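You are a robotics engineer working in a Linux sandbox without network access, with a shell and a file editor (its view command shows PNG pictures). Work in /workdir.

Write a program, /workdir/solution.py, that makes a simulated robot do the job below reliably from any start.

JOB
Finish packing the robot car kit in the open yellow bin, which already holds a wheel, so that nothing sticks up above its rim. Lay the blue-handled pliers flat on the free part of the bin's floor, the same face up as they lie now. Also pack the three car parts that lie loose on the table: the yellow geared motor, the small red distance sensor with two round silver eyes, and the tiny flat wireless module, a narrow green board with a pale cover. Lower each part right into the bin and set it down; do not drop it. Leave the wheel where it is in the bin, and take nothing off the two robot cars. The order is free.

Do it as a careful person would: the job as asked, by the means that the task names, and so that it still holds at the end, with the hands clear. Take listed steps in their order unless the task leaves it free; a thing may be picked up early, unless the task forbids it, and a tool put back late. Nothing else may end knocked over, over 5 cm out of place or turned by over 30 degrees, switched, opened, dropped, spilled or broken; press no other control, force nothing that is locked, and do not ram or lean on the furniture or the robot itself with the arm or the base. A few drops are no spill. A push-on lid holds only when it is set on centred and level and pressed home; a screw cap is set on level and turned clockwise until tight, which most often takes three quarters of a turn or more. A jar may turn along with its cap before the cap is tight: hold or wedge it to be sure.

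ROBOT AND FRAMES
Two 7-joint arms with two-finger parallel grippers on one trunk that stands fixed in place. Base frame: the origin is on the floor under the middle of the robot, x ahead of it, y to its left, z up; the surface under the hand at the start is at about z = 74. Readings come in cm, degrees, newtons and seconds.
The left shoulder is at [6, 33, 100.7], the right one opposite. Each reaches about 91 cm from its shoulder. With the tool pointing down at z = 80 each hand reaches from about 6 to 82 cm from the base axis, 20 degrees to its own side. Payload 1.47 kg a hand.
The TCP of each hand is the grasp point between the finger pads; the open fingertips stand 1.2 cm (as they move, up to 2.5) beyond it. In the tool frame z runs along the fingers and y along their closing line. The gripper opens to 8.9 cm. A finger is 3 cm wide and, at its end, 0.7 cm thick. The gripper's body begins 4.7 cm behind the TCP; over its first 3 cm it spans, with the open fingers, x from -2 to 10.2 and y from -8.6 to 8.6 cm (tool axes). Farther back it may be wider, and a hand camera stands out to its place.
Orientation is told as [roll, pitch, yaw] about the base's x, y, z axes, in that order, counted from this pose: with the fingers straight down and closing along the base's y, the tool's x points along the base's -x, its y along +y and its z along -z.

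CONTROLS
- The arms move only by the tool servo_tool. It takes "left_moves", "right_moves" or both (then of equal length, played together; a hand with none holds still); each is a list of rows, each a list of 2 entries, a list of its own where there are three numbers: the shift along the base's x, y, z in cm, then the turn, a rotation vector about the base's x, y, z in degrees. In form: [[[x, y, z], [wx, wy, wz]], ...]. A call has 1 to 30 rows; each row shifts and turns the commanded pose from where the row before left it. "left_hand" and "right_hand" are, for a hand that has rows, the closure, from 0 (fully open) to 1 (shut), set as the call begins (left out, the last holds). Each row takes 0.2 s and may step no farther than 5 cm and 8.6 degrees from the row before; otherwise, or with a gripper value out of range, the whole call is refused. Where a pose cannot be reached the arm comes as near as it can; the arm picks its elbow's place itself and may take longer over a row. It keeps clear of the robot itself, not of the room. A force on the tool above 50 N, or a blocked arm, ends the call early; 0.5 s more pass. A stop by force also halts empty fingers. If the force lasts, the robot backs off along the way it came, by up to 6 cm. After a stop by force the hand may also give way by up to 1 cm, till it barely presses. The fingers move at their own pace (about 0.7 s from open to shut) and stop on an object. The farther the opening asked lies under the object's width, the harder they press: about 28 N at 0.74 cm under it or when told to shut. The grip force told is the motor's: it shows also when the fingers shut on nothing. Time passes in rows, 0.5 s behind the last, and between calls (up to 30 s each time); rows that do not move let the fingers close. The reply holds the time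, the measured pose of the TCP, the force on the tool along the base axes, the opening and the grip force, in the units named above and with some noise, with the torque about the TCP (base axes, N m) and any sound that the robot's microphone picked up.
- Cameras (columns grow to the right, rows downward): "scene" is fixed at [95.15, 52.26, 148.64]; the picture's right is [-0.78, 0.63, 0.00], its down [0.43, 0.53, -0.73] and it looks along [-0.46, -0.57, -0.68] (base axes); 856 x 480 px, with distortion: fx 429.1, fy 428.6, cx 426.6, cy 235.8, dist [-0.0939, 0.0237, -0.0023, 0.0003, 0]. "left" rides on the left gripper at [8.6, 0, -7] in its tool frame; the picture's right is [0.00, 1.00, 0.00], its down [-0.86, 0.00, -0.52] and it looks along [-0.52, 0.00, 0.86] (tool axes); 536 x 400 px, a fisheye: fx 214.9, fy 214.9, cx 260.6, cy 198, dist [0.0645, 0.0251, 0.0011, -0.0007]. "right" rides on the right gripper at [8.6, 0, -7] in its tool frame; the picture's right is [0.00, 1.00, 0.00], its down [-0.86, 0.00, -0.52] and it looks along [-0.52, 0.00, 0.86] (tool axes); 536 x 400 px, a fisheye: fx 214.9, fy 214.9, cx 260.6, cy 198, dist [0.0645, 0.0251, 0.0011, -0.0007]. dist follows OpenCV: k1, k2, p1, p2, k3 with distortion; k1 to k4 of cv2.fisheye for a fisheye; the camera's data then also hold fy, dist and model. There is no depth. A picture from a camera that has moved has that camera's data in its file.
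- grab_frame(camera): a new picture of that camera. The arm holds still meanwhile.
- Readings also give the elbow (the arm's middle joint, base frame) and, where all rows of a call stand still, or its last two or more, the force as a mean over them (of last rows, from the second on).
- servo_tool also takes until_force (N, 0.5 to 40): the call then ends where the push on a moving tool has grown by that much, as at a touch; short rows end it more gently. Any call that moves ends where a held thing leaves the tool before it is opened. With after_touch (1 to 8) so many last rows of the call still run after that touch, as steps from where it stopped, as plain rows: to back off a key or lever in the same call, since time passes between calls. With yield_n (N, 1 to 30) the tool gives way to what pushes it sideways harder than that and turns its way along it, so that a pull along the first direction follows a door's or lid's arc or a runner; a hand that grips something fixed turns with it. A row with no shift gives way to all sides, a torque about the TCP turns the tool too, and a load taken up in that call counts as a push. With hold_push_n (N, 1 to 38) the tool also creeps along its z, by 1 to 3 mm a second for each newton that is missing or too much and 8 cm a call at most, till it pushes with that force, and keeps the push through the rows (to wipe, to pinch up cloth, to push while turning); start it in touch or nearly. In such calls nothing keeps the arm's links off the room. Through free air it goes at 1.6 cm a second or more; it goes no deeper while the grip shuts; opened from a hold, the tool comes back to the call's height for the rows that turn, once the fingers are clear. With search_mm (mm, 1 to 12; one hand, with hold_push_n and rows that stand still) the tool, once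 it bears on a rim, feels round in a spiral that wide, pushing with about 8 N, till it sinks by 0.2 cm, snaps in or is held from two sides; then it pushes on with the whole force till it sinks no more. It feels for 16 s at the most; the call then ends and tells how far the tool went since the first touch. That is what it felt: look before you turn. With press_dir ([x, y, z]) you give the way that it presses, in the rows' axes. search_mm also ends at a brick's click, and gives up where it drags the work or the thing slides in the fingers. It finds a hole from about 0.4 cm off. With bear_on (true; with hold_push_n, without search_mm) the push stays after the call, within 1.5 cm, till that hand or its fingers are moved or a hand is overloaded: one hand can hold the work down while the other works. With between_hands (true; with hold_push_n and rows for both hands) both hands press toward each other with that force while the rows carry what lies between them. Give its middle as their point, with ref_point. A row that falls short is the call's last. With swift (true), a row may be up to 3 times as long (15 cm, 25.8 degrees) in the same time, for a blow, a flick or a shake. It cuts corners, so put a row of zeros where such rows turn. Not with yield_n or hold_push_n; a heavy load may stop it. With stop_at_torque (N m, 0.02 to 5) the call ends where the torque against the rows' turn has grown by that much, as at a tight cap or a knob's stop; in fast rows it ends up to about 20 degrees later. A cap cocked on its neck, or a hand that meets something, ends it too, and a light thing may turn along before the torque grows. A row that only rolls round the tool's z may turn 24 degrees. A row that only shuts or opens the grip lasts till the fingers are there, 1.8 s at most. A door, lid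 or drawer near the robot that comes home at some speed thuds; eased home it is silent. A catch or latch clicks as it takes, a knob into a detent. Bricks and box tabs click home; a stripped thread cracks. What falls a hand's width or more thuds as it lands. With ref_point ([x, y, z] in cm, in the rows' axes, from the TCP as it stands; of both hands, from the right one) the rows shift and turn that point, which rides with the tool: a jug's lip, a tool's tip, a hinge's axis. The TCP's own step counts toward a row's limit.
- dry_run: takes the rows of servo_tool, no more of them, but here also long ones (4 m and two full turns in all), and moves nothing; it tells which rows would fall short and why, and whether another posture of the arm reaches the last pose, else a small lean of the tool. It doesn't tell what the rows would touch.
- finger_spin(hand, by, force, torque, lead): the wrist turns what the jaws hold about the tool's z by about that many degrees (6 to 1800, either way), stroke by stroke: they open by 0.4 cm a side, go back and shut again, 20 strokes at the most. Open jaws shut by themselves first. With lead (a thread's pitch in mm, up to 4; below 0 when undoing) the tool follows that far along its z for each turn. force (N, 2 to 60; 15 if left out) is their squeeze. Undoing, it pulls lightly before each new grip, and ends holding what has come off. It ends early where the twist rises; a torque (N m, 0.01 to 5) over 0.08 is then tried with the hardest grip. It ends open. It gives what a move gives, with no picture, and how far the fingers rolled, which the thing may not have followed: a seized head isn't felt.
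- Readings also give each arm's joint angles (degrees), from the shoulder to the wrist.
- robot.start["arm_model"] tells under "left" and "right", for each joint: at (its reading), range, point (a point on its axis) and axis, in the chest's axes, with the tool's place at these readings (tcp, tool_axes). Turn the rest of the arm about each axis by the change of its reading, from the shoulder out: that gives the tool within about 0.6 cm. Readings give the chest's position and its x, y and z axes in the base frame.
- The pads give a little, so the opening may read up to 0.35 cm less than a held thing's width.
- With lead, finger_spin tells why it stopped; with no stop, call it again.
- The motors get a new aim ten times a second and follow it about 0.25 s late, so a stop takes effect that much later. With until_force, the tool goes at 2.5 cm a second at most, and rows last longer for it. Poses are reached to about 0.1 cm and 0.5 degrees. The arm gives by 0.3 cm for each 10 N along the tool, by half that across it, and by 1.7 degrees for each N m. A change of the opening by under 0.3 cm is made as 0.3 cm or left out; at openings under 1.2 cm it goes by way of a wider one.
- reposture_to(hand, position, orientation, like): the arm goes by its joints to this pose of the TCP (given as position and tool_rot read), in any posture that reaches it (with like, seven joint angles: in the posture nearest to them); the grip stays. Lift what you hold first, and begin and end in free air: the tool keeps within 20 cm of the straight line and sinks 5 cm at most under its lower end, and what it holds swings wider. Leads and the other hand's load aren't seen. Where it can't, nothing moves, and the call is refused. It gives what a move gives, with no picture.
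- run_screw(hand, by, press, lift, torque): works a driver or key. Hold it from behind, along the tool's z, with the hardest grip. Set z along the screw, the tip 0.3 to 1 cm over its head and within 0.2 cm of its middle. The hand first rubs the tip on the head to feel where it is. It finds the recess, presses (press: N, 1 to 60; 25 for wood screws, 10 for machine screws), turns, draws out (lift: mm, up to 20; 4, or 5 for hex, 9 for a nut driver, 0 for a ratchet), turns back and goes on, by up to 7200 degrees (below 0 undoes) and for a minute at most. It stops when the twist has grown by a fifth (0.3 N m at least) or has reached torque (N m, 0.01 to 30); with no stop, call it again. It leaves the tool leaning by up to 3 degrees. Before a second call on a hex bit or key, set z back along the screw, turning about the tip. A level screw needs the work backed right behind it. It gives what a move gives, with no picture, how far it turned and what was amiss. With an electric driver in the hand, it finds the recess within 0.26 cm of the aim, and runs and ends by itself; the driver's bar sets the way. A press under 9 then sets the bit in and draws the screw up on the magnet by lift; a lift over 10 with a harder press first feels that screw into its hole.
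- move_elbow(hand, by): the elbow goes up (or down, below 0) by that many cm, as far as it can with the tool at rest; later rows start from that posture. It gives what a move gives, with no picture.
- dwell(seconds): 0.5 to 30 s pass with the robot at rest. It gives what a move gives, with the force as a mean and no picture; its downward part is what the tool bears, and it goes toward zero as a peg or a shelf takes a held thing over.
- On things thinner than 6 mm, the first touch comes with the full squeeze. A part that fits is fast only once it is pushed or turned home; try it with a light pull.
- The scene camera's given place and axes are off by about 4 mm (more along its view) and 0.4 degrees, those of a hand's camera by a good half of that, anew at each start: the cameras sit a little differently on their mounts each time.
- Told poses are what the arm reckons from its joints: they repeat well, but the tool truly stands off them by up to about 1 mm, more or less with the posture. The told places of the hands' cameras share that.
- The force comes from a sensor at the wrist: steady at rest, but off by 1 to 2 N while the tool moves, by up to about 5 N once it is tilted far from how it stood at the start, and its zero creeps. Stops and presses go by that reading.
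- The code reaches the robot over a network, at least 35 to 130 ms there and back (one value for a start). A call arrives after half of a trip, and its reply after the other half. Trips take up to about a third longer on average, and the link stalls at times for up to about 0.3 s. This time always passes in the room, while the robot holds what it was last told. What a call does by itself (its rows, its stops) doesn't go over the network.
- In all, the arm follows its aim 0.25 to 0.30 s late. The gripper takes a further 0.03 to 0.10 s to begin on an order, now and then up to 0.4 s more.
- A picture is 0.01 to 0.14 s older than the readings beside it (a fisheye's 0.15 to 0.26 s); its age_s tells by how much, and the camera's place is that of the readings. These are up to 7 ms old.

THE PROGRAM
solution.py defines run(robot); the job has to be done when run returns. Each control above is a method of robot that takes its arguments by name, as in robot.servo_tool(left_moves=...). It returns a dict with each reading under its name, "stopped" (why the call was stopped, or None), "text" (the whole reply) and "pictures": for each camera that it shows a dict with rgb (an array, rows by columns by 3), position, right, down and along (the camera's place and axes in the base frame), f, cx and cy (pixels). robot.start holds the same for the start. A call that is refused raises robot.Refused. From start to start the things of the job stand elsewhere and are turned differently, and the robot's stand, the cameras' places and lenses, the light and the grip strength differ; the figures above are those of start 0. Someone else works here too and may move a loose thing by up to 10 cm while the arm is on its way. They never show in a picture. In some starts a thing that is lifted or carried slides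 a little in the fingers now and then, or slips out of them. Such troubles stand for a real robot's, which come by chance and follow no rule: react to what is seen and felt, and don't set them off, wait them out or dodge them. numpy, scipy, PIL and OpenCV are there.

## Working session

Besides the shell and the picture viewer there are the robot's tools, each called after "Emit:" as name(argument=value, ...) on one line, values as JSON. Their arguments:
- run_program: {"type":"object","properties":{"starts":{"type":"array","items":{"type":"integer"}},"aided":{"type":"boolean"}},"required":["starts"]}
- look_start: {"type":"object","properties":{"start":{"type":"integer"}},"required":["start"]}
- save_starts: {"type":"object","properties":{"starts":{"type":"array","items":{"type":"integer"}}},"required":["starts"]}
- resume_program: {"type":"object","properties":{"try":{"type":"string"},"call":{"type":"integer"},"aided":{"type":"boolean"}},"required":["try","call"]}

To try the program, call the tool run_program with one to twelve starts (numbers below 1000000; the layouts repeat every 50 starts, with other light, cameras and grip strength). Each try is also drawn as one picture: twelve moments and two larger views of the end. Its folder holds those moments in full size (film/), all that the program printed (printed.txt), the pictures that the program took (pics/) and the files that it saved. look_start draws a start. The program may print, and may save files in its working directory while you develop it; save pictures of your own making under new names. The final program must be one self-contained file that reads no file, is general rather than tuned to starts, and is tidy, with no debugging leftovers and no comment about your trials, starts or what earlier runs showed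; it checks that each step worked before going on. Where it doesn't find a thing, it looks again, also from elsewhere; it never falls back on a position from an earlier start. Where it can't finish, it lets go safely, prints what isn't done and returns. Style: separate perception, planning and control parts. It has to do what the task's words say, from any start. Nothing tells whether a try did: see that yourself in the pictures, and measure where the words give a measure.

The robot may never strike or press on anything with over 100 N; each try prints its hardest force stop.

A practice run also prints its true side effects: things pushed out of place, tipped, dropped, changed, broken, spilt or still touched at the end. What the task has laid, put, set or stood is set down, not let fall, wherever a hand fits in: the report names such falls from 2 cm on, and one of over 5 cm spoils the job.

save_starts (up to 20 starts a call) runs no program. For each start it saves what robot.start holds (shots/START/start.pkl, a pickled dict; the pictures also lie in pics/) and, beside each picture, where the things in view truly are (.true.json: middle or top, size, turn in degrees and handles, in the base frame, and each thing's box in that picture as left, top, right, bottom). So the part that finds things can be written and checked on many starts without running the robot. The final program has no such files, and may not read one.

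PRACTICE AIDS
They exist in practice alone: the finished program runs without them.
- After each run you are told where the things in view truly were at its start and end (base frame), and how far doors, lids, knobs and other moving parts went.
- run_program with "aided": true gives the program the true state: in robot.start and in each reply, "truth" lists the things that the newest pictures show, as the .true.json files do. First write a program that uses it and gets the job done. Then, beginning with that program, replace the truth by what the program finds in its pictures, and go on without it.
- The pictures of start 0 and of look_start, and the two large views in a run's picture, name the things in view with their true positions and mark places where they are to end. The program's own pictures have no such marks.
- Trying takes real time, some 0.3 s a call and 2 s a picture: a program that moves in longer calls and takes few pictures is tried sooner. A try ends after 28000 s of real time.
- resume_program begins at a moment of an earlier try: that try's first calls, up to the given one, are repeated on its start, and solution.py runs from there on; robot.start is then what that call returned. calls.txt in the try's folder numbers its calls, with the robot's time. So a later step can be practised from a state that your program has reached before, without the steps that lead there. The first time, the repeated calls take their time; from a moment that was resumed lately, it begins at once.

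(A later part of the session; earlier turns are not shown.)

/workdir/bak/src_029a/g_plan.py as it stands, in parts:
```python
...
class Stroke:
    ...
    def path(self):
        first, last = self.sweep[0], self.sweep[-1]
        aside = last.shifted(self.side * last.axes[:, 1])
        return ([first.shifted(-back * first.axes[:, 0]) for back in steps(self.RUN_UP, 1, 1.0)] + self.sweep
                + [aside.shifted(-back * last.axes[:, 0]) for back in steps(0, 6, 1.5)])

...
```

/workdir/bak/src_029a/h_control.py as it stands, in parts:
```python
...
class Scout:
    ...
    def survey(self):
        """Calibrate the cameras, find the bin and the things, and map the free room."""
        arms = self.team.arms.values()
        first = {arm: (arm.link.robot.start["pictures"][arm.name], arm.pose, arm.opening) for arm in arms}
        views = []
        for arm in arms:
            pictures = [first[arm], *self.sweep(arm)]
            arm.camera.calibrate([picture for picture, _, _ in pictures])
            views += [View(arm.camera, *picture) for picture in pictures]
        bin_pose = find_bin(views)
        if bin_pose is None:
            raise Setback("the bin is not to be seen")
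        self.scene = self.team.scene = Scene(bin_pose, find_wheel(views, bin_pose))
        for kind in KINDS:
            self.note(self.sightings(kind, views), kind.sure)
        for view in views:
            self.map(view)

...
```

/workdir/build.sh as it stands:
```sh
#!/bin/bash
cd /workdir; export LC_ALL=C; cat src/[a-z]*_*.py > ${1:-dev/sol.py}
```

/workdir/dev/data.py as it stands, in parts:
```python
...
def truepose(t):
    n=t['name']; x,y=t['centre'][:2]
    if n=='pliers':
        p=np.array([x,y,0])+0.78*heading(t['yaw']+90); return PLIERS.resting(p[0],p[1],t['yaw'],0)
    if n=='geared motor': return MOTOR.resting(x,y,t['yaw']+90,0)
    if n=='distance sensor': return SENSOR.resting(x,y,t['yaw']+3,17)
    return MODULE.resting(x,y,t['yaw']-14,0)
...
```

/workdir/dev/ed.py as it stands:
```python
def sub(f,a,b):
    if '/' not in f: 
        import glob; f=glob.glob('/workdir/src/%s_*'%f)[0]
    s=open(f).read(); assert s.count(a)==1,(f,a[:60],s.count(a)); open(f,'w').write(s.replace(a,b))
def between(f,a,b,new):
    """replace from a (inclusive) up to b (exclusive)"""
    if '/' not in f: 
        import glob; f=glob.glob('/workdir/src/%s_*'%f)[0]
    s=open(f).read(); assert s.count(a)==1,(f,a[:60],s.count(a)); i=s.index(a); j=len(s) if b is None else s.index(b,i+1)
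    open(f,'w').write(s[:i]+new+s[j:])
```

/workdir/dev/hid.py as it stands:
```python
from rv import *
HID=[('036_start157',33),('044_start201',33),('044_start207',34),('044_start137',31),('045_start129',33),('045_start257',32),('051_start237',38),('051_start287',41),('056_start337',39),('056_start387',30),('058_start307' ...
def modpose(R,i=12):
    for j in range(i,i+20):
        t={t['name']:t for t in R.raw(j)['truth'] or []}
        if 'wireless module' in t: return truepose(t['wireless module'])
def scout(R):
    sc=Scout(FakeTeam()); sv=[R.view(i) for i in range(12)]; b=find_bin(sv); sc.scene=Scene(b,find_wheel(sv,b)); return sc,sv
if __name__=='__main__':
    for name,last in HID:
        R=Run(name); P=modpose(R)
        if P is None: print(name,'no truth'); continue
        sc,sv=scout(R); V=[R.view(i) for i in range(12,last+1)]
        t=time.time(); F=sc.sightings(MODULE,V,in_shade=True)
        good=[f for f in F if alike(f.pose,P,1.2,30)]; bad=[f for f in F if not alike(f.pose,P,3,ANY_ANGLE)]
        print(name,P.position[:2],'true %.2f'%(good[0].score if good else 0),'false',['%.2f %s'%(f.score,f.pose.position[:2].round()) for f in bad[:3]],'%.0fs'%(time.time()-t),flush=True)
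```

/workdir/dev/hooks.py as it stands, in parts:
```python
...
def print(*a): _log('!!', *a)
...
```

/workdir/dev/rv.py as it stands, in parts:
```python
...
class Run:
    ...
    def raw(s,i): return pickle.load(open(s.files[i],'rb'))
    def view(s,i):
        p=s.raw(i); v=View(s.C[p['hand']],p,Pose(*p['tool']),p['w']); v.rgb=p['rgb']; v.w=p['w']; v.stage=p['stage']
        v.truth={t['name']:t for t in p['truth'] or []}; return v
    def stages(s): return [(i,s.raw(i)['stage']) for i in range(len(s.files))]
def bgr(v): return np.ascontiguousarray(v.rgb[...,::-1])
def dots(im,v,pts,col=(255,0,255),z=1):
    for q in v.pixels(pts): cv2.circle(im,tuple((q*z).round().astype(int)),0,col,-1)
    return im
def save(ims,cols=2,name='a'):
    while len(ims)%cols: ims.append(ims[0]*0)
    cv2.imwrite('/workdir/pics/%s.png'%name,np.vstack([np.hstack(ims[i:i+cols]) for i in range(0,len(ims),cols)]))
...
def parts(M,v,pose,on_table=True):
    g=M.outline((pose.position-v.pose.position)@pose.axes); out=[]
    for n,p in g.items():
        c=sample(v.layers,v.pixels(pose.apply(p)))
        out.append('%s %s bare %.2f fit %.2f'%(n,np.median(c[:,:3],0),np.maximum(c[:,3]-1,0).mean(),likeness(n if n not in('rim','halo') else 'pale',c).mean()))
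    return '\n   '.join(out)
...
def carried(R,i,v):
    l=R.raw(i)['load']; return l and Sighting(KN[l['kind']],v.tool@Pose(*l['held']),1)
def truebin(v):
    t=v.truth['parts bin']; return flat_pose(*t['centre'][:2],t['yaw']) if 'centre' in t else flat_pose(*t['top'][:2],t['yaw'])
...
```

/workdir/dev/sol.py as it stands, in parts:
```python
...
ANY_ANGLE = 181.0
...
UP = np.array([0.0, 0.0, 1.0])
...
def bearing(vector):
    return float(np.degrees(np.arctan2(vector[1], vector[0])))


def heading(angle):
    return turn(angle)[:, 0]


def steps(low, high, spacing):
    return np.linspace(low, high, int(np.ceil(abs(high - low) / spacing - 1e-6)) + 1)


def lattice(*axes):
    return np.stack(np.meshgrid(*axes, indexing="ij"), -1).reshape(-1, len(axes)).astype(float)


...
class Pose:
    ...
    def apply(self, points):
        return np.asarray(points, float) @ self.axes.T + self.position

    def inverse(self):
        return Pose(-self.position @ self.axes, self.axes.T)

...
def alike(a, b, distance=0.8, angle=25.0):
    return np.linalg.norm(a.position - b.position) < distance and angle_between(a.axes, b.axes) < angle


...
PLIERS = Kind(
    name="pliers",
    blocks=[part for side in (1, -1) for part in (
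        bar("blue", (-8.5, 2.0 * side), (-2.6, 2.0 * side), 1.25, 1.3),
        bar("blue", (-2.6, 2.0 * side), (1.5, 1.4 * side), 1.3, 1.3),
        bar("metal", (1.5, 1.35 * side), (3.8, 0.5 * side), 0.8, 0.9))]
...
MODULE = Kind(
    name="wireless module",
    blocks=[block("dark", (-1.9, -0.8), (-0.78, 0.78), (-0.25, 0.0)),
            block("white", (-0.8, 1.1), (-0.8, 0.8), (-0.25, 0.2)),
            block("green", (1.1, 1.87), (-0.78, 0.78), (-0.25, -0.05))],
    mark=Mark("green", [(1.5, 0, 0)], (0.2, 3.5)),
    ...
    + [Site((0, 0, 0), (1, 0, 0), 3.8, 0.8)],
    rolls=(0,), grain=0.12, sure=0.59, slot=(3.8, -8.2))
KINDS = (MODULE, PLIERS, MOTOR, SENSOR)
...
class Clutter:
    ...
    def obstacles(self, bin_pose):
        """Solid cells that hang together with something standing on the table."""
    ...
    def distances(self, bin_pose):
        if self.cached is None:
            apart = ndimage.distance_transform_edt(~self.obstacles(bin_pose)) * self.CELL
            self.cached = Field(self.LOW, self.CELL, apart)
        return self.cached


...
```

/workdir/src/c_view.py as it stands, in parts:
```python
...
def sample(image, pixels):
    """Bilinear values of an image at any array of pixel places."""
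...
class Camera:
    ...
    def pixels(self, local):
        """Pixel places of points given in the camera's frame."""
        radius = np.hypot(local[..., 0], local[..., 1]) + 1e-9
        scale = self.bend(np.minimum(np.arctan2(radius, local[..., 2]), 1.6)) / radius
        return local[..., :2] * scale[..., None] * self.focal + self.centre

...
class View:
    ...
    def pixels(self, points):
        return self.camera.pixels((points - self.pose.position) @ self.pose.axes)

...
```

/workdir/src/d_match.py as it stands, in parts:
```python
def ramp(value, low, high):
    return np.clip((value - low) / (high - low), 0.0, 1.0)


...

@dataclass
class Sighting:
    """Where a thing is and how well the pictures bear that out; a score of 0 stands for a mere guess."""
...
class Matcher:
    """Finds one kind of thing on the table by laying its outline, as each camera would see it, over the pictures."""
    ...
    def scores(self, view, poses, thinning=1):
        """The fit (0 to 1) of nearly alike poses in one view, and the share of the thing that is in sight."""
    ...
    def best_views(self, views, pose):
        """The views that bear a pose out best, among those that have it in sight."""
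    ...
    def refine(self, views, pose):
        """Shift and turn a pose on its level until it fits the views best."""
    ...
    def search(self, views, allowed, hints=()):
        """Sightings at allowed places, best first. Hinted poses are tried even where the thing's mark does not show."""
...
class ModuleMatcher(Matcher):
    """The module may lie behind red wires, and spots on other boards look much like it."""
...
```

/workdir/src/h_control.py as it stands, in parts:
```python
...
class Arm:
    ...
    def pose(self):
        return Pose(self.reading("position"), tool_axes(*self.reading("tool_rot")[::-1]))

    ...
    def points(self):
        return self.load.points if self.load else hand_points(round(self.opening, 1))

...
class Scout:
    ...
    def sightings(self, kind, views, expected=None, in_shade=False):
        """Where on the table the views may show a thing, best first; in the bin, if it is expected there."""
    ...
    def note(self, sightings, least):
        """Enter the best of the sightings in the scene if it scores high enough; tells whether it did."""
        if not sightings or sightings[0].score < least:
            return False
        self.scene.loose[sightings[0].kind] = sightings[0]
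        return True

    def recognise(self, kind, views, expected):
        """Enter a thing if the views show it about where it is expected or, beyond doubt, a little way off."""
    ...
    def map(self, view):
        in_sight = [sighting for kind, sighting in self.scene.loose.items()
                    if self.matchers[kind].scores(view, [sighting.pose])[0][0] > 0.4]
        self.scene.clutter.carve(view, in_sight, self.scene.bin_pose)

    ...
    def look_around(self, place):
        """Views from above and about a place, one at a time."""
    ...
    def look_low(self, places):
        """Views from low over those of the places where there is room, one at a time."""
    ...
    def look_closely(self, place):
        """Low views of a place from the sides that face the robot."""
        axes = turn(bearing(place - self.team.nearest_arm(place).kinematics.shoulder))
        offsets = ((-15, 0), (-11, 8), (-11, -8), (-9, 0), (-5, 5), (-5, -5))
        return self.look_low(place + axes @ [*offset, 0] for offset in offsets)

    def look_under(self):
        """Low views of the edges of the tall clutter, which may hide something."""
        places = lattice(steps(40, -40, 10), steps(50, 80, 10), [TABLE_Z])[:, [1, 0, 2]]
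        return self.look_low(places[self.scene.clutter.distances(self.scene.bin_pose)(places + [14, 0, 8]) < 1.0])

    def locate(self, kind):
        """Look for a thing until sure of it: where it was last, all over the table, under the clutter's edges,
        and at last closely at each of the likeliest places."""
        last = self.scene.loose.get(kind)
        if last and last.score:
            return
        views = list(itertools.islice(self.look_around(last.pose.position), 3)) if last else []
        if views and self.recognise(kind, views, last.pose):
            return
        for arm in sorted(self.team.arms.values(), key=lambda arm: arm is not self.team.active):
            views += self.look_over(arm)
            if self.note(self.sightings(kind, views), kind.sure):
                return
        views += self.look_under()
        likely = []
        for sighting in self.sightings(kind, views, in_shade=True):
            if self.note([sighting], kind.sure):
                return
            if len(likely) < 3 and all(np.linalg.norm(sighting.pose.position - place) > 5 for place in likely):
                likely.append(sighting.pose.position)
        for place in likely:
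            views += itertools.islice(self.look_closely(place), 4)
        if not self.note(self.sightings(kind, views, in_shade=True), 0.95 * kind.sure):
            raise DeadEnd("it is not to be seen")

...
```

```bash
cd /workdir/dev; cat > hid5.py <<'EOF'
from hid import *
rows=[]
for name,last in HID:
    if name not in('051_start287','056_start337','060_start48','051_start237','060_start40'): continue
    R=Run(name); P=modpose(R)
    sc,sv=scout(R); V=[R.view(i) for i in range(12,last+1)]
    F=sc.sightings(MODULE,V,in_shade=True); M=sc.matchers[MODULE]
    row=[]
    for f in F[:4]:
        g=lattice(steps(-2.5,2.5,0.1),steps(-3.5,3.5,0.1),[0.1])[:,[1,0,2]]
        for v in (M.best_views(V,f.pose)*2)[:2]:
            im=cv2.resize(sample(bgr(v),v.pixels(f.pose.apply(g))).reshape(51,71,3),None,fx=2.5,fy=2.5); cv2.putText(im,'%.2f'%M.scores(v,[f.pose])[0][0],(2,14),0,.5,(0,255,255)); row.append(im)
    rows.append(np.hstack(row))
save(rows,1)
EOF
python3 hid5.py
```

```text
(no output)
```

View /workdir/pics/a.png

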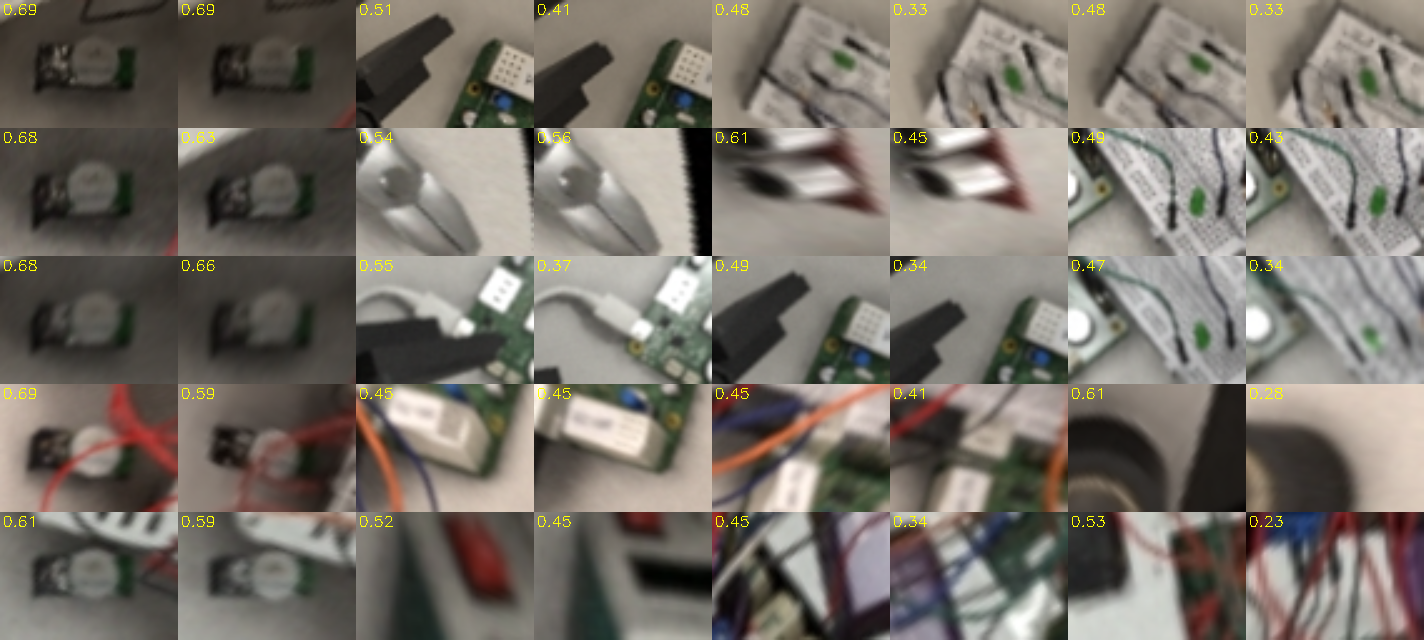

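```bash
cd /workdir/dev; cat > e3.py <<'EOF'
from ed import *
between('d','''        """Its cover stands out from its dark end''','''class ShadeMatcher''','''        """Each of its parts is in sight, its cover stands out from its dark end, and no more green lies around it."""
        if len(parts) < 5:
            return 0.0
        in_sight = np.min([(part[..., 3] > 0.99).mean(1) for part in parts.values()], axis=0)
        contrast = np.median(parts["white"][..., 0], axis=1) - np.percentile(parts["dark"][..., 0], 40, axis=1)
        around = np.hstack([parts["rim"], parts["halo"]])
        green = ((around[..., 1] < -0.05) & (around[..., 2] < -0.03)).mean(1)
        return ramp(in_sight, -0.3, 0.4) * ramp(contrast, 0.1, 0.55) * ramp(green, 0.5, 0.1)


''')
EOF
python3 e3.py; cd ..; ./build.sh; cd dev; grep -n -A22 "^class ModuleMatcher" ../src/d_match.py; python3 hid.py > /tmp/o1 & cat > /workdir/dev/surv.py <<'EOF'
from rv import *
import os,re
seen=set()
for d in sorted(glob.glob('/workdir/runs/0[3-6]*'),reverse=True):
    n=int(d.split('start')[1])
    if n in seen or not os.path.exists(d+'/v011.pkl'): continue
    try:
        R=Run(os.path.basename(d)); T={}
        for i in range(12): T.update({t['name']:t for t in R.raw(i)['truth'] or []})
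        if 'wireless module' not in T or R.raw(11)['stage']!='survey': continue
    except Exception as e: continue
    if sum(m%50==n%50 for m in seen)>=2: continue
    seen.add(n)
    P=truepose(T['wireless module']); V=[R.view(i) for i in range(12)]; b=truebin(type('x',(),dict(truth=T)))
    al=lambda p: not (np.abs(b.inverse().apply(p)[:2])<[7.3,11.5]).all()
    out=[]
    for M in (Matcher(MODULE),ModuleMatcher(MODULE)):
        F=M.search(V,al)
        good=[f for f in F if alike(f.pose,P,1.2,30)]; bad=[f for f in F if not alike(f.pose,P,3,ANY_ANGLE)]
        out.append('true %.2f false %.2f'%(good[0].score if good else 0,bad[0].score if bad else 0))
    print(os.path.basename(d),n%50,out,flush=True)
EOF
cd /workdir/dev; timeout 560 python3 surv.py > /tmp/o2; cat /tmp/o1 /tmp/o2
```

```text
191:class ModuleMatcher(Matcher):
192-    """The module may lie behind red wires, and spots on other boards look much like it."""
193-
194-    def layers(self, view):
195-        return view.past_wires
196-
197-    def credit(self, parts):
198-        """Each of its parts is in sight, its cover stands out from its dark end, and no more green lies around it."""
199-        if len(parts) < 5:
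200-            return 0.0
201-        in_sight = np.min([(part[..., 3] > 0.99).mean(1) for part in parts.values()], axis=0)
202-        contrast = np.median(parts["white"][..., 0], axis=1) - np.percentile(parts["dark"][..., 0], 40, axis=1)
203-        around = np.hstack([parts["rim"], parts["halo"]])
204-        green = ((around[..., 1] < -0.05) & (around[..., 2] < -0.03)).mean(1)
205-        return ramp(in_sight, -0.3, 0.4) * ramp(contrast, 0.1, 0.55) * ramp(green, 0.5, 0.1)
206-
207-
208-class ShadeMatcher(Matcher):
209-    """Suggests where the module may lie in deep shade: only its pattern of dark, pale and dark stands out there.
210-
211-    Other things show that pattern too, so more views have to agree on a pose.
212-    """
213-    WITNESSES = 4
036_start157 [75.8 18.4] true 0.73 false ['0.44 [79. 34.]', '0.38 [ 82. -17.]', '0.38 [ 83. -18.]'] 9s
044_start201 [79.6 14.2] true 0.79 false ['0.44 [79. 34.]', '0.35 [ 82. -14.]', '0.34 [73. 45.]'] 9s
044_start207 [75.8 18.4] true 0.64 false ['0.45 [79. 34.]', '0.32 [91. 15.]', '0.32 [46. 36.]'] 8s
044_start137 [84.8  4. ] true 0.68 false ['0.44 [79. 13.]', '0.42 [77. 12.]', '0.37 [ 83. -35.]'] 8s
045_start129 [88.4  6. ] true 0.75 false ['0.42 [112. -19.]', '0.38 [87. 32.]', '0.35 [ 94. -18.]'] 8s
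045_start257 [75.8 18.4] true 0.73 false ['0.38 [ 83. -17.]', '0.38 [77. 32.]', '0.32 [94.  1.]'] 8s
051_start237 [84.8  4. ] true 0.69 false ['0.41 [79. 15.]', '0.41 [75. 25.]', '0.41 [75. 25.]'] 11s
051_start287 [84.8  4. ] true 0.65 false ['0.46 [75. 22.]', '0.43 [ 66. -26.]', '0.42 [74. 25.]'] 10s
056_start337 [84.8  4. ] true 0.67 false ['0.49 [70. 17.]', '0.41 [75. 22.]', '0.38 [93.  2.]'] 10s
056_start387 [84.8  4. ] true 0.69 false ['0.43 [79. 14.]', '0.40 [79. 13.]', '0.38 [79. 15.]'] 8s
060_start48 48 ['true 0.00 false 0.50', 'true 0.00 false 0.41']
060_start47 47 ['true 0.00 false 0.50', 'true 0.00 false 0.41']
060_start46 46 ['true 0.75 false 0.52', 'true 0.75 false 0.33']
060_start42 42 ['true 0.82 false 0.50', 'true 0.82 false 0.00']
060_start40 40 ['true 0.00 false 0.51', 'true 0.00 false 0.37']
058_start388 38 ['true 0.74 false 0.52', 'true 0.74 false 0.18']
058_start368 18 ['true 0.84 false 0.50', 'true 0.84 false 0.37']
058_start362 12 ['true 0.68 false 0.52', 'true 0.69 false 0.20']
058_start352 2 ['true 0.63 false 0.50', 'true 0.49 false 0.32']
058_start329 29 ['true 0.60 false 0.53', 'true 0.60 false 0.32']
058_start328 28 ['true 0.67 false 0.49', 'true 0.70 false 0.41']
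058_start326 26 ['true 0.78 false 0.44', 'true 0.78 false 0.31']
058_start321 21 ['true 0.71 false 0.50', 'true 0.70 false 0.37']
058_start315 15 ['true 0.69 false 0.49', 'true 0.70 false 0.36']
058_start307 7 ['true 0.00 false 0.45', 'true 0.00 false 0.34']
058_start306 6 ['true 0.73 false 0.52', 'true 0.73 false 0.28']
058_start301 1 ['true 0.66 false 0.51', 'true 0.70 false 0.37']
057_start337 37 ['true 0.00 false 0.41', 'true 0.00 false 0.37']
057_start287 37 ['true 0.00 false 0.45', 'true 0.00 false 0.36']
051_start76 26 ['true 0.78 false 0.38', 'true 0.78 false 0.23']
051_start31418 18 ['true 0.70 false 0.51', 'true 0.70 false 0.00']
047_start913011 11 ['true 0.75 false 0.41', 'true 0.69 false 0.00']
047_start81205 5 ['true 0.85 false 0.48', 'true 0.85 false 0.00']
047_start720019 19 ['true 0.71 false 0.40', 'true 0.69 false 0.33']
047_start700004 4 ['true 0.81 false 0.51', 'true 0.78 false 0.30']
047_start66613 13 ['true 0.77 false 0.49', 'true 0.77 false 0.25']
047_start58017 17 ['true 0.80 false 0.50', 'true 0.80 false 0.00']
047_start5508 8 ['true 0.82 false 0.49', 'true 0.82 false 0.26']
047_start440009 9 ['true 0.76 false 0.51', 'true 0.76 false 0.30']
047_start300014 14 ['true 0.78 false 0.47', 'true 0.78 false 0.30']
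047_start27010 10 ['true 0.78 false 0.49', 'true 0.78 false 0.26']
047_start1216 16 ['true 0.76 false 0.48', 'true 0.76 false 0.26']
046_start999983 33 ['true 0.83 false 0.47', 'true 0.83 false 0.27']
046_start90012 12 ['true 0.77 false 0.48', 'true 0.78 false 0.29']
046_start8024 24 ['true 0.67 false 0.50', 'true 0.65 false 0.37']
046_start777756 6 ['true 0.81 false 0.46', 'true 0.81 false 0.29']
046_start654322 22 ['true 0.79 false 0.50', 'true 0.79 false 0.00']
046_start500002 2 ['true 0.71 false 0.50', 'true 0.65 false 0.00']
046_start46080 30 ['true 0.78 false 0.49', 'true 0.78 false 0.32']
046_start362439 39 ['true 0.74 false 0.48', 'true 0.70 false 0.00']
046_start271828 28 ['true 0.75 false 0.47', 'true 0.78 false 0.36']
046_start15036 36 ['true 0.81 false 0.44', 'true 0.81 false 0.21']
046_start123453 3 ['true 0.72 false 0.45', 'true 0.68 false 0.33']
045_start265 15 ['true 0.71 false 0.50', 'true 0.71 false 0.31']
045_start257 7 ['true 0.00 false 0.53', 'true 0.00 false 0.37']
045_start251 1 ['true 0.68 false 0.48', 'true 0.74 false 0.39']
045_start129 29 ['true 0.58 false 0.49', 'true 0.57 false 0.31']
045_start121 21 ['true 0.79 false 0.50', 'true 0.79 false 0.36']
043_start89 39 ['true 0.68 false 0.54', 'true 0.68 false 0.00']
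034_start160 10 ['true 0.78 false 0.47', 'true 0.78 false 0.24']
034_start159 9 ['true 0.81 false 0.46', 'true 0.81 false 0.00']
034_start158 8 ['true 0.73 false 0.48', 'true 0.71 false 0.31']
034_start155 5 ['true 0.80 false 0.48', 'true 0.80 false 0.00']
034_start154 4 ['true 0.68 false 0.51', 'true 0.68 false 0.30']
034_start153 3 ['true 0.76 false 0.45', 'true 0.76 false 0.48']
034_start150 0 ['true 0.68 false 0.49', 'true 0.64 false 0.34']
032_start116 16 ['true 0.74 false 0.52', 'true 0.73 false 0.27']
030_start119 19 ['true 0.77 false 0.50', 'true 0.77 false 0.23']
030_start117 17 ['true 0.78 false 0.51', 'true 0.78 false 0.00']
030_start114 14 ['true 0.79 false 0.49', 'true 0.79 false 0.00']
```

```bash
cd /workdir/dev; sed -i 's/np.percentile(parts\["dark"\]\[..., 0\], 40, axis=1)/np.percentile(parts["dark"][..., 0], 30, axis=1)/; s/ramp(contrast, 0.1, 0.55)/ramp(contrast, 0.05, 0.5)/' ../src/d_match.py; (cd ..; ./build.sh); cat > t_d.py <<'EOF'
from hid import *
import sys
name,a,b=sys.argv[1],int(sys.argv[2]),int(sys.argv[3])
R=Run(name); S=R.stages(); P=modpose(R,a)
M=ModuleMatcher(MODULE); V=[R.view(i) for i in range(a,b)]; P=M.refine(M.best_views(V,P),P).pose; print(P.position,bearing(P.axes[:,0]))
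ims=[]
for i,v in zip(range(a,b),V):
    d=np.linalg.norm(v.pose.position-P.position)
    if d<38:
        (s,),(seen,)=M.scores(v,[P])
        c=v.pixels(P.position).round().astype(int); im=cv2.copyMakeBorder(bgr(v),50,50,50,50,cv2.BORDER_CONSTANT)
        if 0<=c[0]<536 and 0<=c[1]<400:
            t=cv2.resize(im[c[1]+10:c[1]+90,c[0]+10:c[0]+90],None,fx=3,fy=3,interpolation=cv2.INTER_CUBIC)
            cv2.putText(t,'%d %.2f'%(i,s),(5,20),0,0.6,(0,255,255),2); cv2.putText(t,str((v.pose.position-P.position).round()),(5,230),0,0.6,(0,255,255),2); cv2.circle(t,(120,120),2,(255,0,255),-1); ims.append(t)
save(ims,6)
EOF
python3 t_d.py 060_start47 12 96; cut -c1-200 /workdir/runs/060_start47/log.txt | head -60
```

```text
[87.75 18.33 74.25] -84.48489822868726
[ 42|38] survey [35.99  9.97] 0.1 true [36.0, 10.0] 0.0 wheel [3.5 5.5] wire - | plie 0.90 [57.81 14.13] | gear 0.76 [ 37.05 -15.82] | dist 0.91 [72.31  8.51]
[ 42|38] plan geared right site [0.5  0.   1.83] flip -1 skew 0 tilt 0 lean 0 play 1.0 strain 0.00 cost 0.75 lvl 0.4 -> [ 2.5  -0.75] [180.   0.  -5.]
[ 42|38] plan distan left site [0.  0.  1.6] flip 1 skew 0 tilt 10 lean 0 play 1.0 strain 0.39 cost 1.00 lvl 0.4 -> [ 3.5 -4. ] [180.  10.   5.]
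[279|173] search #12-42 0.57 [61.43 53.56]
[328|193] plan wirele left site [0.  0.  1.6] flip 1 skew -30 tilt 10 lean 0 play 1.0 strain 2.66 cost 3.80 lvl 0.4 -> [ 3.75 -6.75] [-170.   10.   20.]
[348|198]   setback it does not lie as it did in close_in
[348|198] !! wireless module: it does not lie as it did
[577|347] search #50-83 0.66 [87.75 18.34]
[650|383] plan distan left site [0.  0.  1.6] flip 1 skew 0 tilt 10 lean 0 play 1.0 strain 0.34 cost 0.90 lvl 0.4 -> [ 3.5 -4. ] [180.  10.   5.]
[684|389] close_in #93 0.84 err [ 0.14 -0.05  0.  ] 1 tilt 17/17
[697|395] pinch w 1.40 held [-0.1   0.    2.05]
[702|396] carry w 1.40 q [ 32. -11.   8. 140.  -2.  40.  41.] elbow z 130
[703|398]   held #94 w 1.40 err [ 0.06 -0.02 -0.16] 0 tilt 7/5
[703|398] measure_bin [36.02 10.07] -0.0 true [36.0, 10.0] 0.0
[720|402] lower True early -0.12 at [ 3.5  -4.    3.53] [180.  10.   5.] F [ 0.8 -0.2 -0.5] w 1.40
[731|409] confirm #95 True err [ 0.33 -0.12  0.  ] -1 tilt 17/17 at [ 4.11 -4.38  1.3 ] bin [36.02 10.07] -0.0 true [36.0, 10.0] 0.0
[731|409] plan pliers left site [-2.   -1.92  1.44] flip 1 skew 0 tilt 10 lean 0 play 0.6 strain 0.08 cost 1.45 lvl 0.4 -> [-0.75 -3.75] [-90.  10. -10.]
[759|414] close_in #96 0.93 err [0.01 0.05 0.  ] 0 tilt 1/0
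[772|420] pinch w 1.55 held [ 2.06 -1.69  2.34]
[777|421] carry w 1.55 q [ 11.  29.   7. 109. -18.  29.  -9.] elbow z 124
[784|424] lower True early -0.01 at [28.05  5.69  2.96] [139.  11. -10.] F [ 0.5 -0.2 -2.8] w 1.55
[788|426] put_on_table 
[788|426] !! LAID READY left 2.0 61 -20 0.00 [67.26 15.78]
[865|473] search #106-108 0.92 [67.53 15.66]
[888|478] close_in #109 0.93 err [ 0.03 -0.11  0.  ] -1 tilt 1/0
[900|484] pinch w 1.36 held [1.48 1.98 6.23]
[900|484] !! RAKE l u-5 tilt 46 Pull [-20, 15, 13, 13, 6] from [87.7 18.3] to [73.7 23.5]
[907|485] carry w 1.36 q [   2.   26.    0.  118.  114.   23. -116.] elbow z 125
[908|487]   held #110 w 1.36 err [ 0.06  0.03 -0.21] -0 tilt 19/19
[908|487] measure_load err [ 0.06  0.06 -0.21] 2 tilt 19/19
[933|526]   setback they push the clutter along in 
[944|530] pushes [0.  0.  0.  0.  0.  0.  0.  0.  0.  0.  0.  0.  0.  0.  0.  0.  0.  0.8 1.4]
[944|531] !! car moved max 1.4 end 1.4
[945|533]   held #111 w 1.36 err [-0.01  0.05 -0.33] 2 tilt 17/19
[945|533] !! pliers: they push the clutter along
[950|534] carry w 1.36 q [  -2.   30.    2.  119.  109.   46. -137.] elbow z 124
[958|537] lower True early -0.02 at [28.39 11.61  2.71] [152.  60.  19.] F [ 1.3 -0.6 -0.8] w 1.36
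[960|539] put_on_table 
[960|539] let_go 
[974|550] search #112-114 0.92 [67.27 15.63]
[974|550] plan pliers left site [-2.    1.92  1.44] flip 1 skew 0 tilt 10 lean 0 play 0.6 strain 0.08 cost 1.48 lvl 0.4 -> [-1.    0.75] [90. 10. 10.]
[986|555] close_in #115 0.94 err [0.16 0.   0.  ] 0 tilt 1/0
[998|561] pinch w 1.60 held [1.88 1.71 2.33]
[1002|562] carry w 1.60 q [  4.  40.   6.  88.  14.  51. -50.] elbow z 120
[1009|565] lower True early 0.02 at [31.34  8.76  2.96] [131.  11.  10.] F [ 0.8 -0.4 -3.3] w 1.60
[1012|567] put_on_table 
[1012|567] !! LAID READY left 2.0 61 -20 0.00 [67.3  15.69]
[1250|715] search #116-149 0.65 [87.76 18.41]
[1349|762] search #159-161 0.92 [67.53 15.73]
[1378|767] close_in #162 0.93 err [ 0.11 -0.09  0.  ] -1 tilt 1/0
[1390|773] pinch w 1.40 held [1.94 1.99 6.11]
[1390|773] !! RAKE l u-5 tilt 47 Sweep [10, 15, -1, 6.2, 60, 13, 6] from [87.8 18.4] to [75.6 26.9]
[1399|775] carry w 1.40 q [  48.   33.  -31.  112. -118.    7.  157.] elbow z 123
[1400|777]   held #163 w 1.40 err [ 0.02  0.   -0.14] -1 tilt 11/11
[1400|777] measure_load err [-0.16  0.   -0.14] 0 tilt 11/11
[1419|806]   setback they push the clutter along in 
[1426|808] pushes [1.4 1.4 1.4 1.4 1.4 1.4 1.4 1.4 1.4 1.4 1.4 1.4 1.4 2.2]
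[1426|809] !! car moved max 2.2 end 2.2
[1427|811]   held #164 w 1.36 err [-0.24 -0.02 -0.29] 1 tilt 9/11
[1427|811] !! pliers: they push the clutter along
```

View /workdir/pics/a.png

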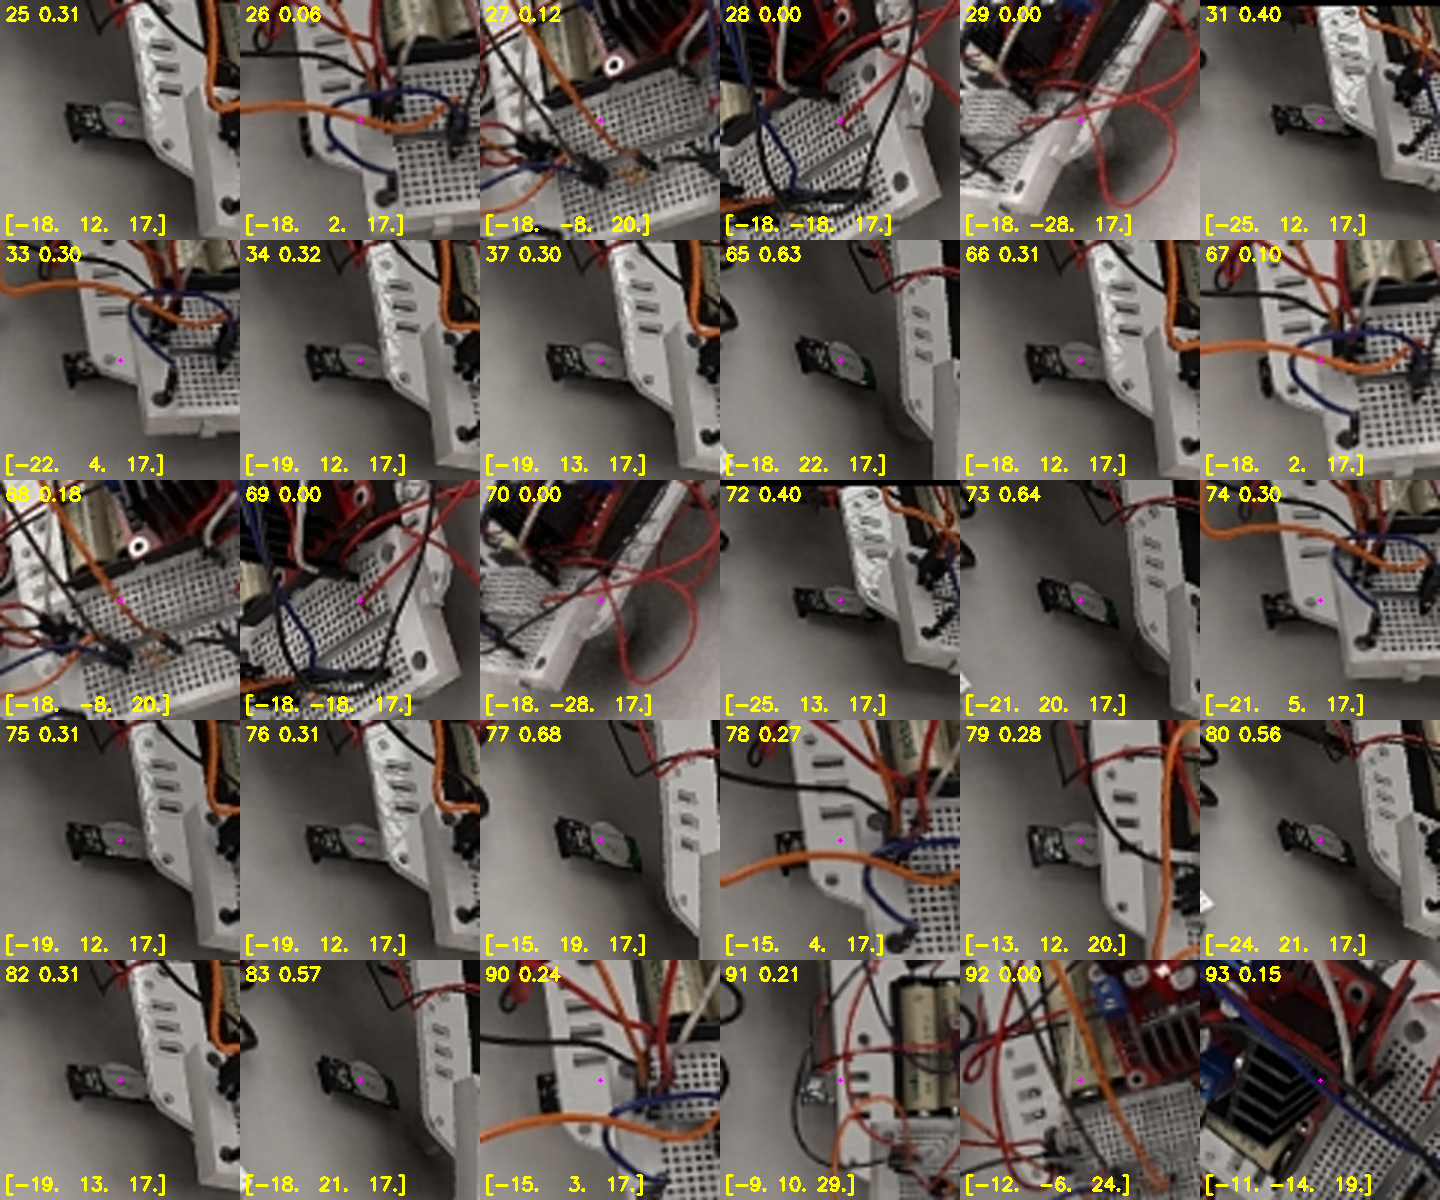

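```bash
cd /workdir/dev; cat > hid6.py <<'EOF'
from hid import *
def open_sides(obstacles, place, outward):
    eyes=[place - r*heading(outward+a) for r in (21,14) for a in range(-80,81,16)]
    hid=[np.maximum(0,1.0-obstacles(np.linspace(place, e+17*UP, 40))).sum() for e in eyes]
    chosen=[]
    for i in np.argsort(hid):
        if all(np.linalg.norm(eyes[i]-o)>6.5 for o,_ in chosen): chosen.append((eyes[i],hid[i]))
    return chosen
for name,last in [('036_start157',29),('044_start137',30),('060_start40',31),('060_start47',30),('060_start48',31),('044_start201',31)]:
    R=Run(name); P=modpose(R); sc,sv=scout(R)
    for k in KINDS: sc.note(sc.sightings(k,sv),k.sure)
    sc.scene.loose.pop(MODULE,None)
    V=[R.view(i) for i in range(12,last+1)]
    for v in sv+V[12:]: sc.map(v)
    ob=sc.scene.clutter.distances(sc.scene.bin_pose); M=sc.matchers[MODULE]
    print(name,P.position,'best seen from',[(v.pose.position-P.position).round() for v in M.best_views(V,P)])
    print('   ',['%s %.1f'%((e-P.position)[:2].round(),h) for e,h in open_sides(ob,P.position,0)[:6]])
EOF
python3 hid6.py
```

```text
036_start157 [75.8  18.4  74.25] best seen from [array([-16., -19.,  19.]), array([-16.,   2.,  19.])]
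    ['[-14. -16.] 3.4', '[-14.  16.] 3.5', '[-20.   6.] 4.2', '[-20.  -6.] 4.2', '[-12.  -7.] 4.6', '[-12.   7.] 4.7']
044_start137 [84.8   4.   74.25] best seen from [array([-15.,  16.,  20.]), array([-25.,  16.,  20.])]
    ['[-14.  16.] 6.8', '[-21.   0.] 19.8', '[-2. 14.] 20.9', '[ -4. -21.] 21.2', '[-9. 10.] 21.6', '[-18. -11.] 22.5']
060_start40 [81.6  16.1  74.25] best seen from [array([-12., -16.,  17.]), array([  2., -28.,  38.])]
    ['[-14. -16.] 8.9', '[-20.  -6.] 11.8', '[ -9. -10.] 13.9', '[-20.   6.] 16.1', '[-13.  -4.] 18.1', '[ -2. -14.] 18.1']
060_start47 [87.3  18.6  74.25] best seen from [array([-17.,  12.,  17.]), array([-17.,   1.,  17.])]
    ['[-14.  16.] 7.6', '[-20.   6.] 14.4', '[-20.  -6.] 16.0', '[-6. 13.] 16.1', '[ -9. -19.] 20.0', '[-14.   0.] 21.6']
060_start48 [81.8  24.3  74.25] best seen from [array([-12.,  16.,  29.]), array([-22.,  16.,  29.])]
    ['[-14.  16.] 7.5', '[-20.   6.] 11.7', '[-9. 10.] 13.9', '[-20.  -6.] 15.6', '[-13.   4.] 18.5', '[ -9. -19.] 20.8']
044_start201 [79.6  14.2  74.25] best seen from [array([-20., -14.,  20.]), array([-10., -14.,  29.])]
    ['[ -9. -19.] 4.5', '[-18. -11.] 5.8', '[-21.   0.] 6.2', '[ -9. -10.] 7.5', '[-13.  -4.] 9.8', '[-18.  11.] 13.0']
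```

```bash
cd /workdir/dev; cat > e4.py <<'EOF'
from ed import *
sub('g','''@dataclass
class Load:''','''def open_sides(obstacles, place):
    """Places well apart on the robot's side of a place, those first from where a low camera sees it most freely."""
    def hidden(side):
        return np.maximum(0, 1.0 - obstacles(np.linspace(place, side + 17 * UP, 40))).sum()

    sides = [place - reach * heading(angle) for reach in (21, 14) for angle in range(-80, 81, 16)]
    chosen = []
    for side in sorted(sides, key=hidden):
        if all(np.linalg.norm(side - other) > 6.5 for other in chosen):
            chosen.append(side)
    return chosen


@dataclass
class Load:''')
sub('h','''    def look_under(self):''','''    def look_past(self, place):
        """Low views of a place past the clutter that may hide it."""
        return self.look_low(open_sides(self.scene.clutter.distances(self.scene.bin_pose), place))

    def look_under(self):''')
sub('h','''        views = list(itertools.islice(self.look_around(last.pose.position), 3)) if last else []
        if views and self.recognise(kind, views, last.pose):
            return
''','''        views = []
        for look in (self.look_around, self.look_past) if last else ():
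            views += itertools.islice(look(last.pose.position), 3)
            if views and self.recognise(kind, views, last.pose):
                return
''')
sub('h','''itertools.islice(self.look_closely(place), 4)''','''itertools.islice(self.look_past(place), 3)''')
sub('bb','''rolls=(0,), grain=0.12, sure=0.59''','''rolls=(0,), grain=0.12, sure=0.56''')
EOF
python3 e4.py; cd ..; ./build.sh; cut -c1-170 /workdir/runs/060_start48/log.txt | sed -n 4,75p
```

```text
[194|127] search #12-33 0.60 [82.   24.22]
[288|169] plan pliers left site [-2.    1.92  1.44] flip 1 skew 0 tilt 10 lean 0 play 0.6 strain 0.08 cost 1.42 lvl 0.4 -> [-1.    0.75] [90. 10. 10.]
[335|175] close_in #44 0.94 err [-0.06  0.02  0.  ] -1 tilt 1/0
[347|181] pinch w 1.57 held [2.   1.71 2.34]
[357|183] carry w 1.57 q [ 61.  30. -36. 117.  28.  26.  37.] elbow z 124
[365|186] lower True early 0.00 at [27.13 -6.15  2.96] [-149.   11.   10.] F [ 0.  -0.1 -2.7] w 1.57
[367|188] put_on_table 
[367|188] !! LAID READY left 2.0 55 10 0.00 [61.24  8.12]
[459|240] search #55-57 0.92 [61.36  8.05]
[487|245] close_in #58 0.93 err [0.07 0.09 0.  ] -0 tilt 1/0
[499|251] pinch w 1.37 held [1.96 2.01 6.08]
[499|251] !! RAKE l u-5 tilt 46 Sweep [10, 15, -1, 6.2, 60, 13, 6] from [82.  24.2] to [69.9 32.8]
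[506|252] carry w 1.37 q [  16.   18.   -0.  129. -130.   19.  157.] elbow z 127
[507|254]   held #59 w 1.37 err [-0.06  0.04  0.24] -1 tilt 12/11
[507|254] measure_load err [-0.26 -0.    0.24] 2 tilt 12/11
[526|283]   setback they push the clutter along in 
[533|285] pushes [0.  0.  0.  0.  0.  0.  0.  0.  0.  0.  0.  0.1 0.7 1.4]
[533|286] !! car moved max 1.4 end 1.1
[534|288]   held #60 w 1.37 err [-0.29  0.06 -0.15] 2 tilt 7/11
[534|288] !! pliers: they push the clutter along
[541|289] carry w 1.37 q [ 38.  31.   3. 114. -85.  52. 149.] elbow z 123
[548|292] lower True early 0.40 at [27.07 -8.26  2.85] [-131.   54.   17.] F [-0.6 -0.3 -2.8] w 1.37
[550|294] put_on_table 
[550|294] let_go 
[563|305] search #61-63 0.79 [64.68  8.28]
[563|305] plan pliers left site [-2.    1.92  1.44] flip 1 skew 0 tilt 10 lean 0 play 0.6 strain 0.08 cost 1.48 lvl 0.4 -> [-1.    0.75] [90. 10. 10.]
[576|310]   setback it does not lie as it did in close_in
[576|310] !! pliers: it does not lie as it did
[576|310] !! LAID READY left 2.0 55 10 0.81 [65.28  7.9 ]
[806|459] search #65-98 0.68 [82.07 24.23]
[895|500] plan pliers left site [-2.    1.92  1.44] flip 1 skew 0 tilt 10 lean 0 play 0.6 strain 0.08 cost 1.48 lvl 0.4 -> [-1.    0.75] [90. 10. 10.]
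[939|506] close_in #109 0.77 err [0.16 0.62 0.  ] 3 tilt 1/0
[945|508]   setback stopped in row 14 (left hand): the force on the tool changed in pinch
[948|510] !! pliers: stopped in row 14 (left hand): the force on the tool changed by as much as was asked; the commanded pose now lies on the row's line, as far along as 
[948|510] !! LAID READY left 2.0 55 -5 0.00 [65.28  8.04]
[1040|562] search #120-122 0.80 [64.69  8.24]
[1075|567] close_in #123 0.78 err [-0.46  0.85  0.  ] -13 tilt 1/0
[1088|573] pinch w 1.40 held [2.02 2.01 6.13]
[1088|573] !! RAKE l u-5 tilt 40 Pull [-5, 12, 13, 13, 6] from [82.1 24.2] to [70.1 25.3]
[1095|574] carry w 1.37 q [  -4.   18.   11.  125.  142.    7. -132.] elbow z 127
[1096|576]   held #124 w 1.37 err [0.3  2.38 1.33] -26 tilt 23/19
[1096|576]   setback they have swung open in measure_load
[1096|576] pushes []
[1096|577] !! car moved max 0.0 end 1.1
[1097|579]   held #125 w 1.37 err [0.4  2.38 1.32] -26 tilt 23/19
[1097|579] !! pliers: they have swung open
[1112|583] carry w 1.37 q [ 43.  31.  -2. 115. -84.  50. 149.] elbow z 123
[1118|586] lower True early 0.46 at [26.82 -8.3   2.87] [-132.   54.   17.] F [ 0.  -0.7 -2.7] w 1.37
[1121|588] put_on_table 
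[1121|588] let_go 
[1135|599] search #126-128 0.79 [64.19  7.89]
[1135|599] plan pliers left site [-2.   -1.92  1.44] flip 1 skew 0 tilt 10 lean 0 play 0.6 strain 0.08 cost 1.49 lvl 0.4 -> [-0.75 -3.75] [-90.  10. -10.]
[1149|604] close_in #129 0.75 err [-1.2   1.43  0.  ] -26 tilt 1/0
[1156|607]   setback the fingertips did not meet the surface where it should be in pinch
[1160|609] !! pliers: the fingertips did not meet the surface where it should be
[1160|609] !! LAID READY left 2.0 55 -5 0.00 [64.44  7.93]
[1254|661] search #140-142 0.78 [64.37  7.93]
[1292|667] close_in #143 0.76 err [-1.43  1.36  0.  ] -27 tilt 1/0
[1304|673] pinch w 1.37 held [2.02 2.02 6.15]
[1304|673] !! RAKE l u-5 tilt 40 Pull [-5, 12, 13, 13, 6] from [82.1 24.2] to [70.1 25.3]
[1311|674] carry w 1.37 q [  -4.   18.   11.  126.  143.    8. -133.] elbow z 127
[1312|676]   held #144 w 1.37 err [0.29 2.47 1.58] -25 tilt 23/19
[1312|676]   setback they have swung open in measure_load
[1312|676] pushes []
[1312|677] !! car moved max 0.0 end 1.1
[1314|679]   held #145 w 1.37 err [0.29 2.47 1.57] -25 tilt 22/19
[1314|679] !! pliers: they have swung open
[1328|683] carry w 1.37 q [ 41.  30.  -1. 116. -86.  49. 149.] elbow z 123
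[1334|686] lower True early 0.65 at [26.78 -8.19  2.86] [-133.   54.   17.] F [-0.6 -0.2 -0.2] w 1.37
[1336|688] put_on_table 
[1336|688] let_go 
[1350|699] search #146-148 0.78 [64.43  7.98]
```

```bash
cd /workdir/dev; cat > t_e.py <<'EOF'
from rv import *
R=Run('060_start48')
ims=[]
for i in (59,60,64,123,124,129):
    v=R.view(i); im=cv2.resize(bgr(v),None,fx=1,fy=1); c=carried(R,i,v)
    if c: dots(im,v,c.pose.apply(PLIERS.points(20.0)))
    cv2.putText(im,str(i),(5,20),0,0.7,(0,255,255),2); ims.append(im)
save(ims,3)
EOF
python3 t_e.py
```

```text
(no output)
```

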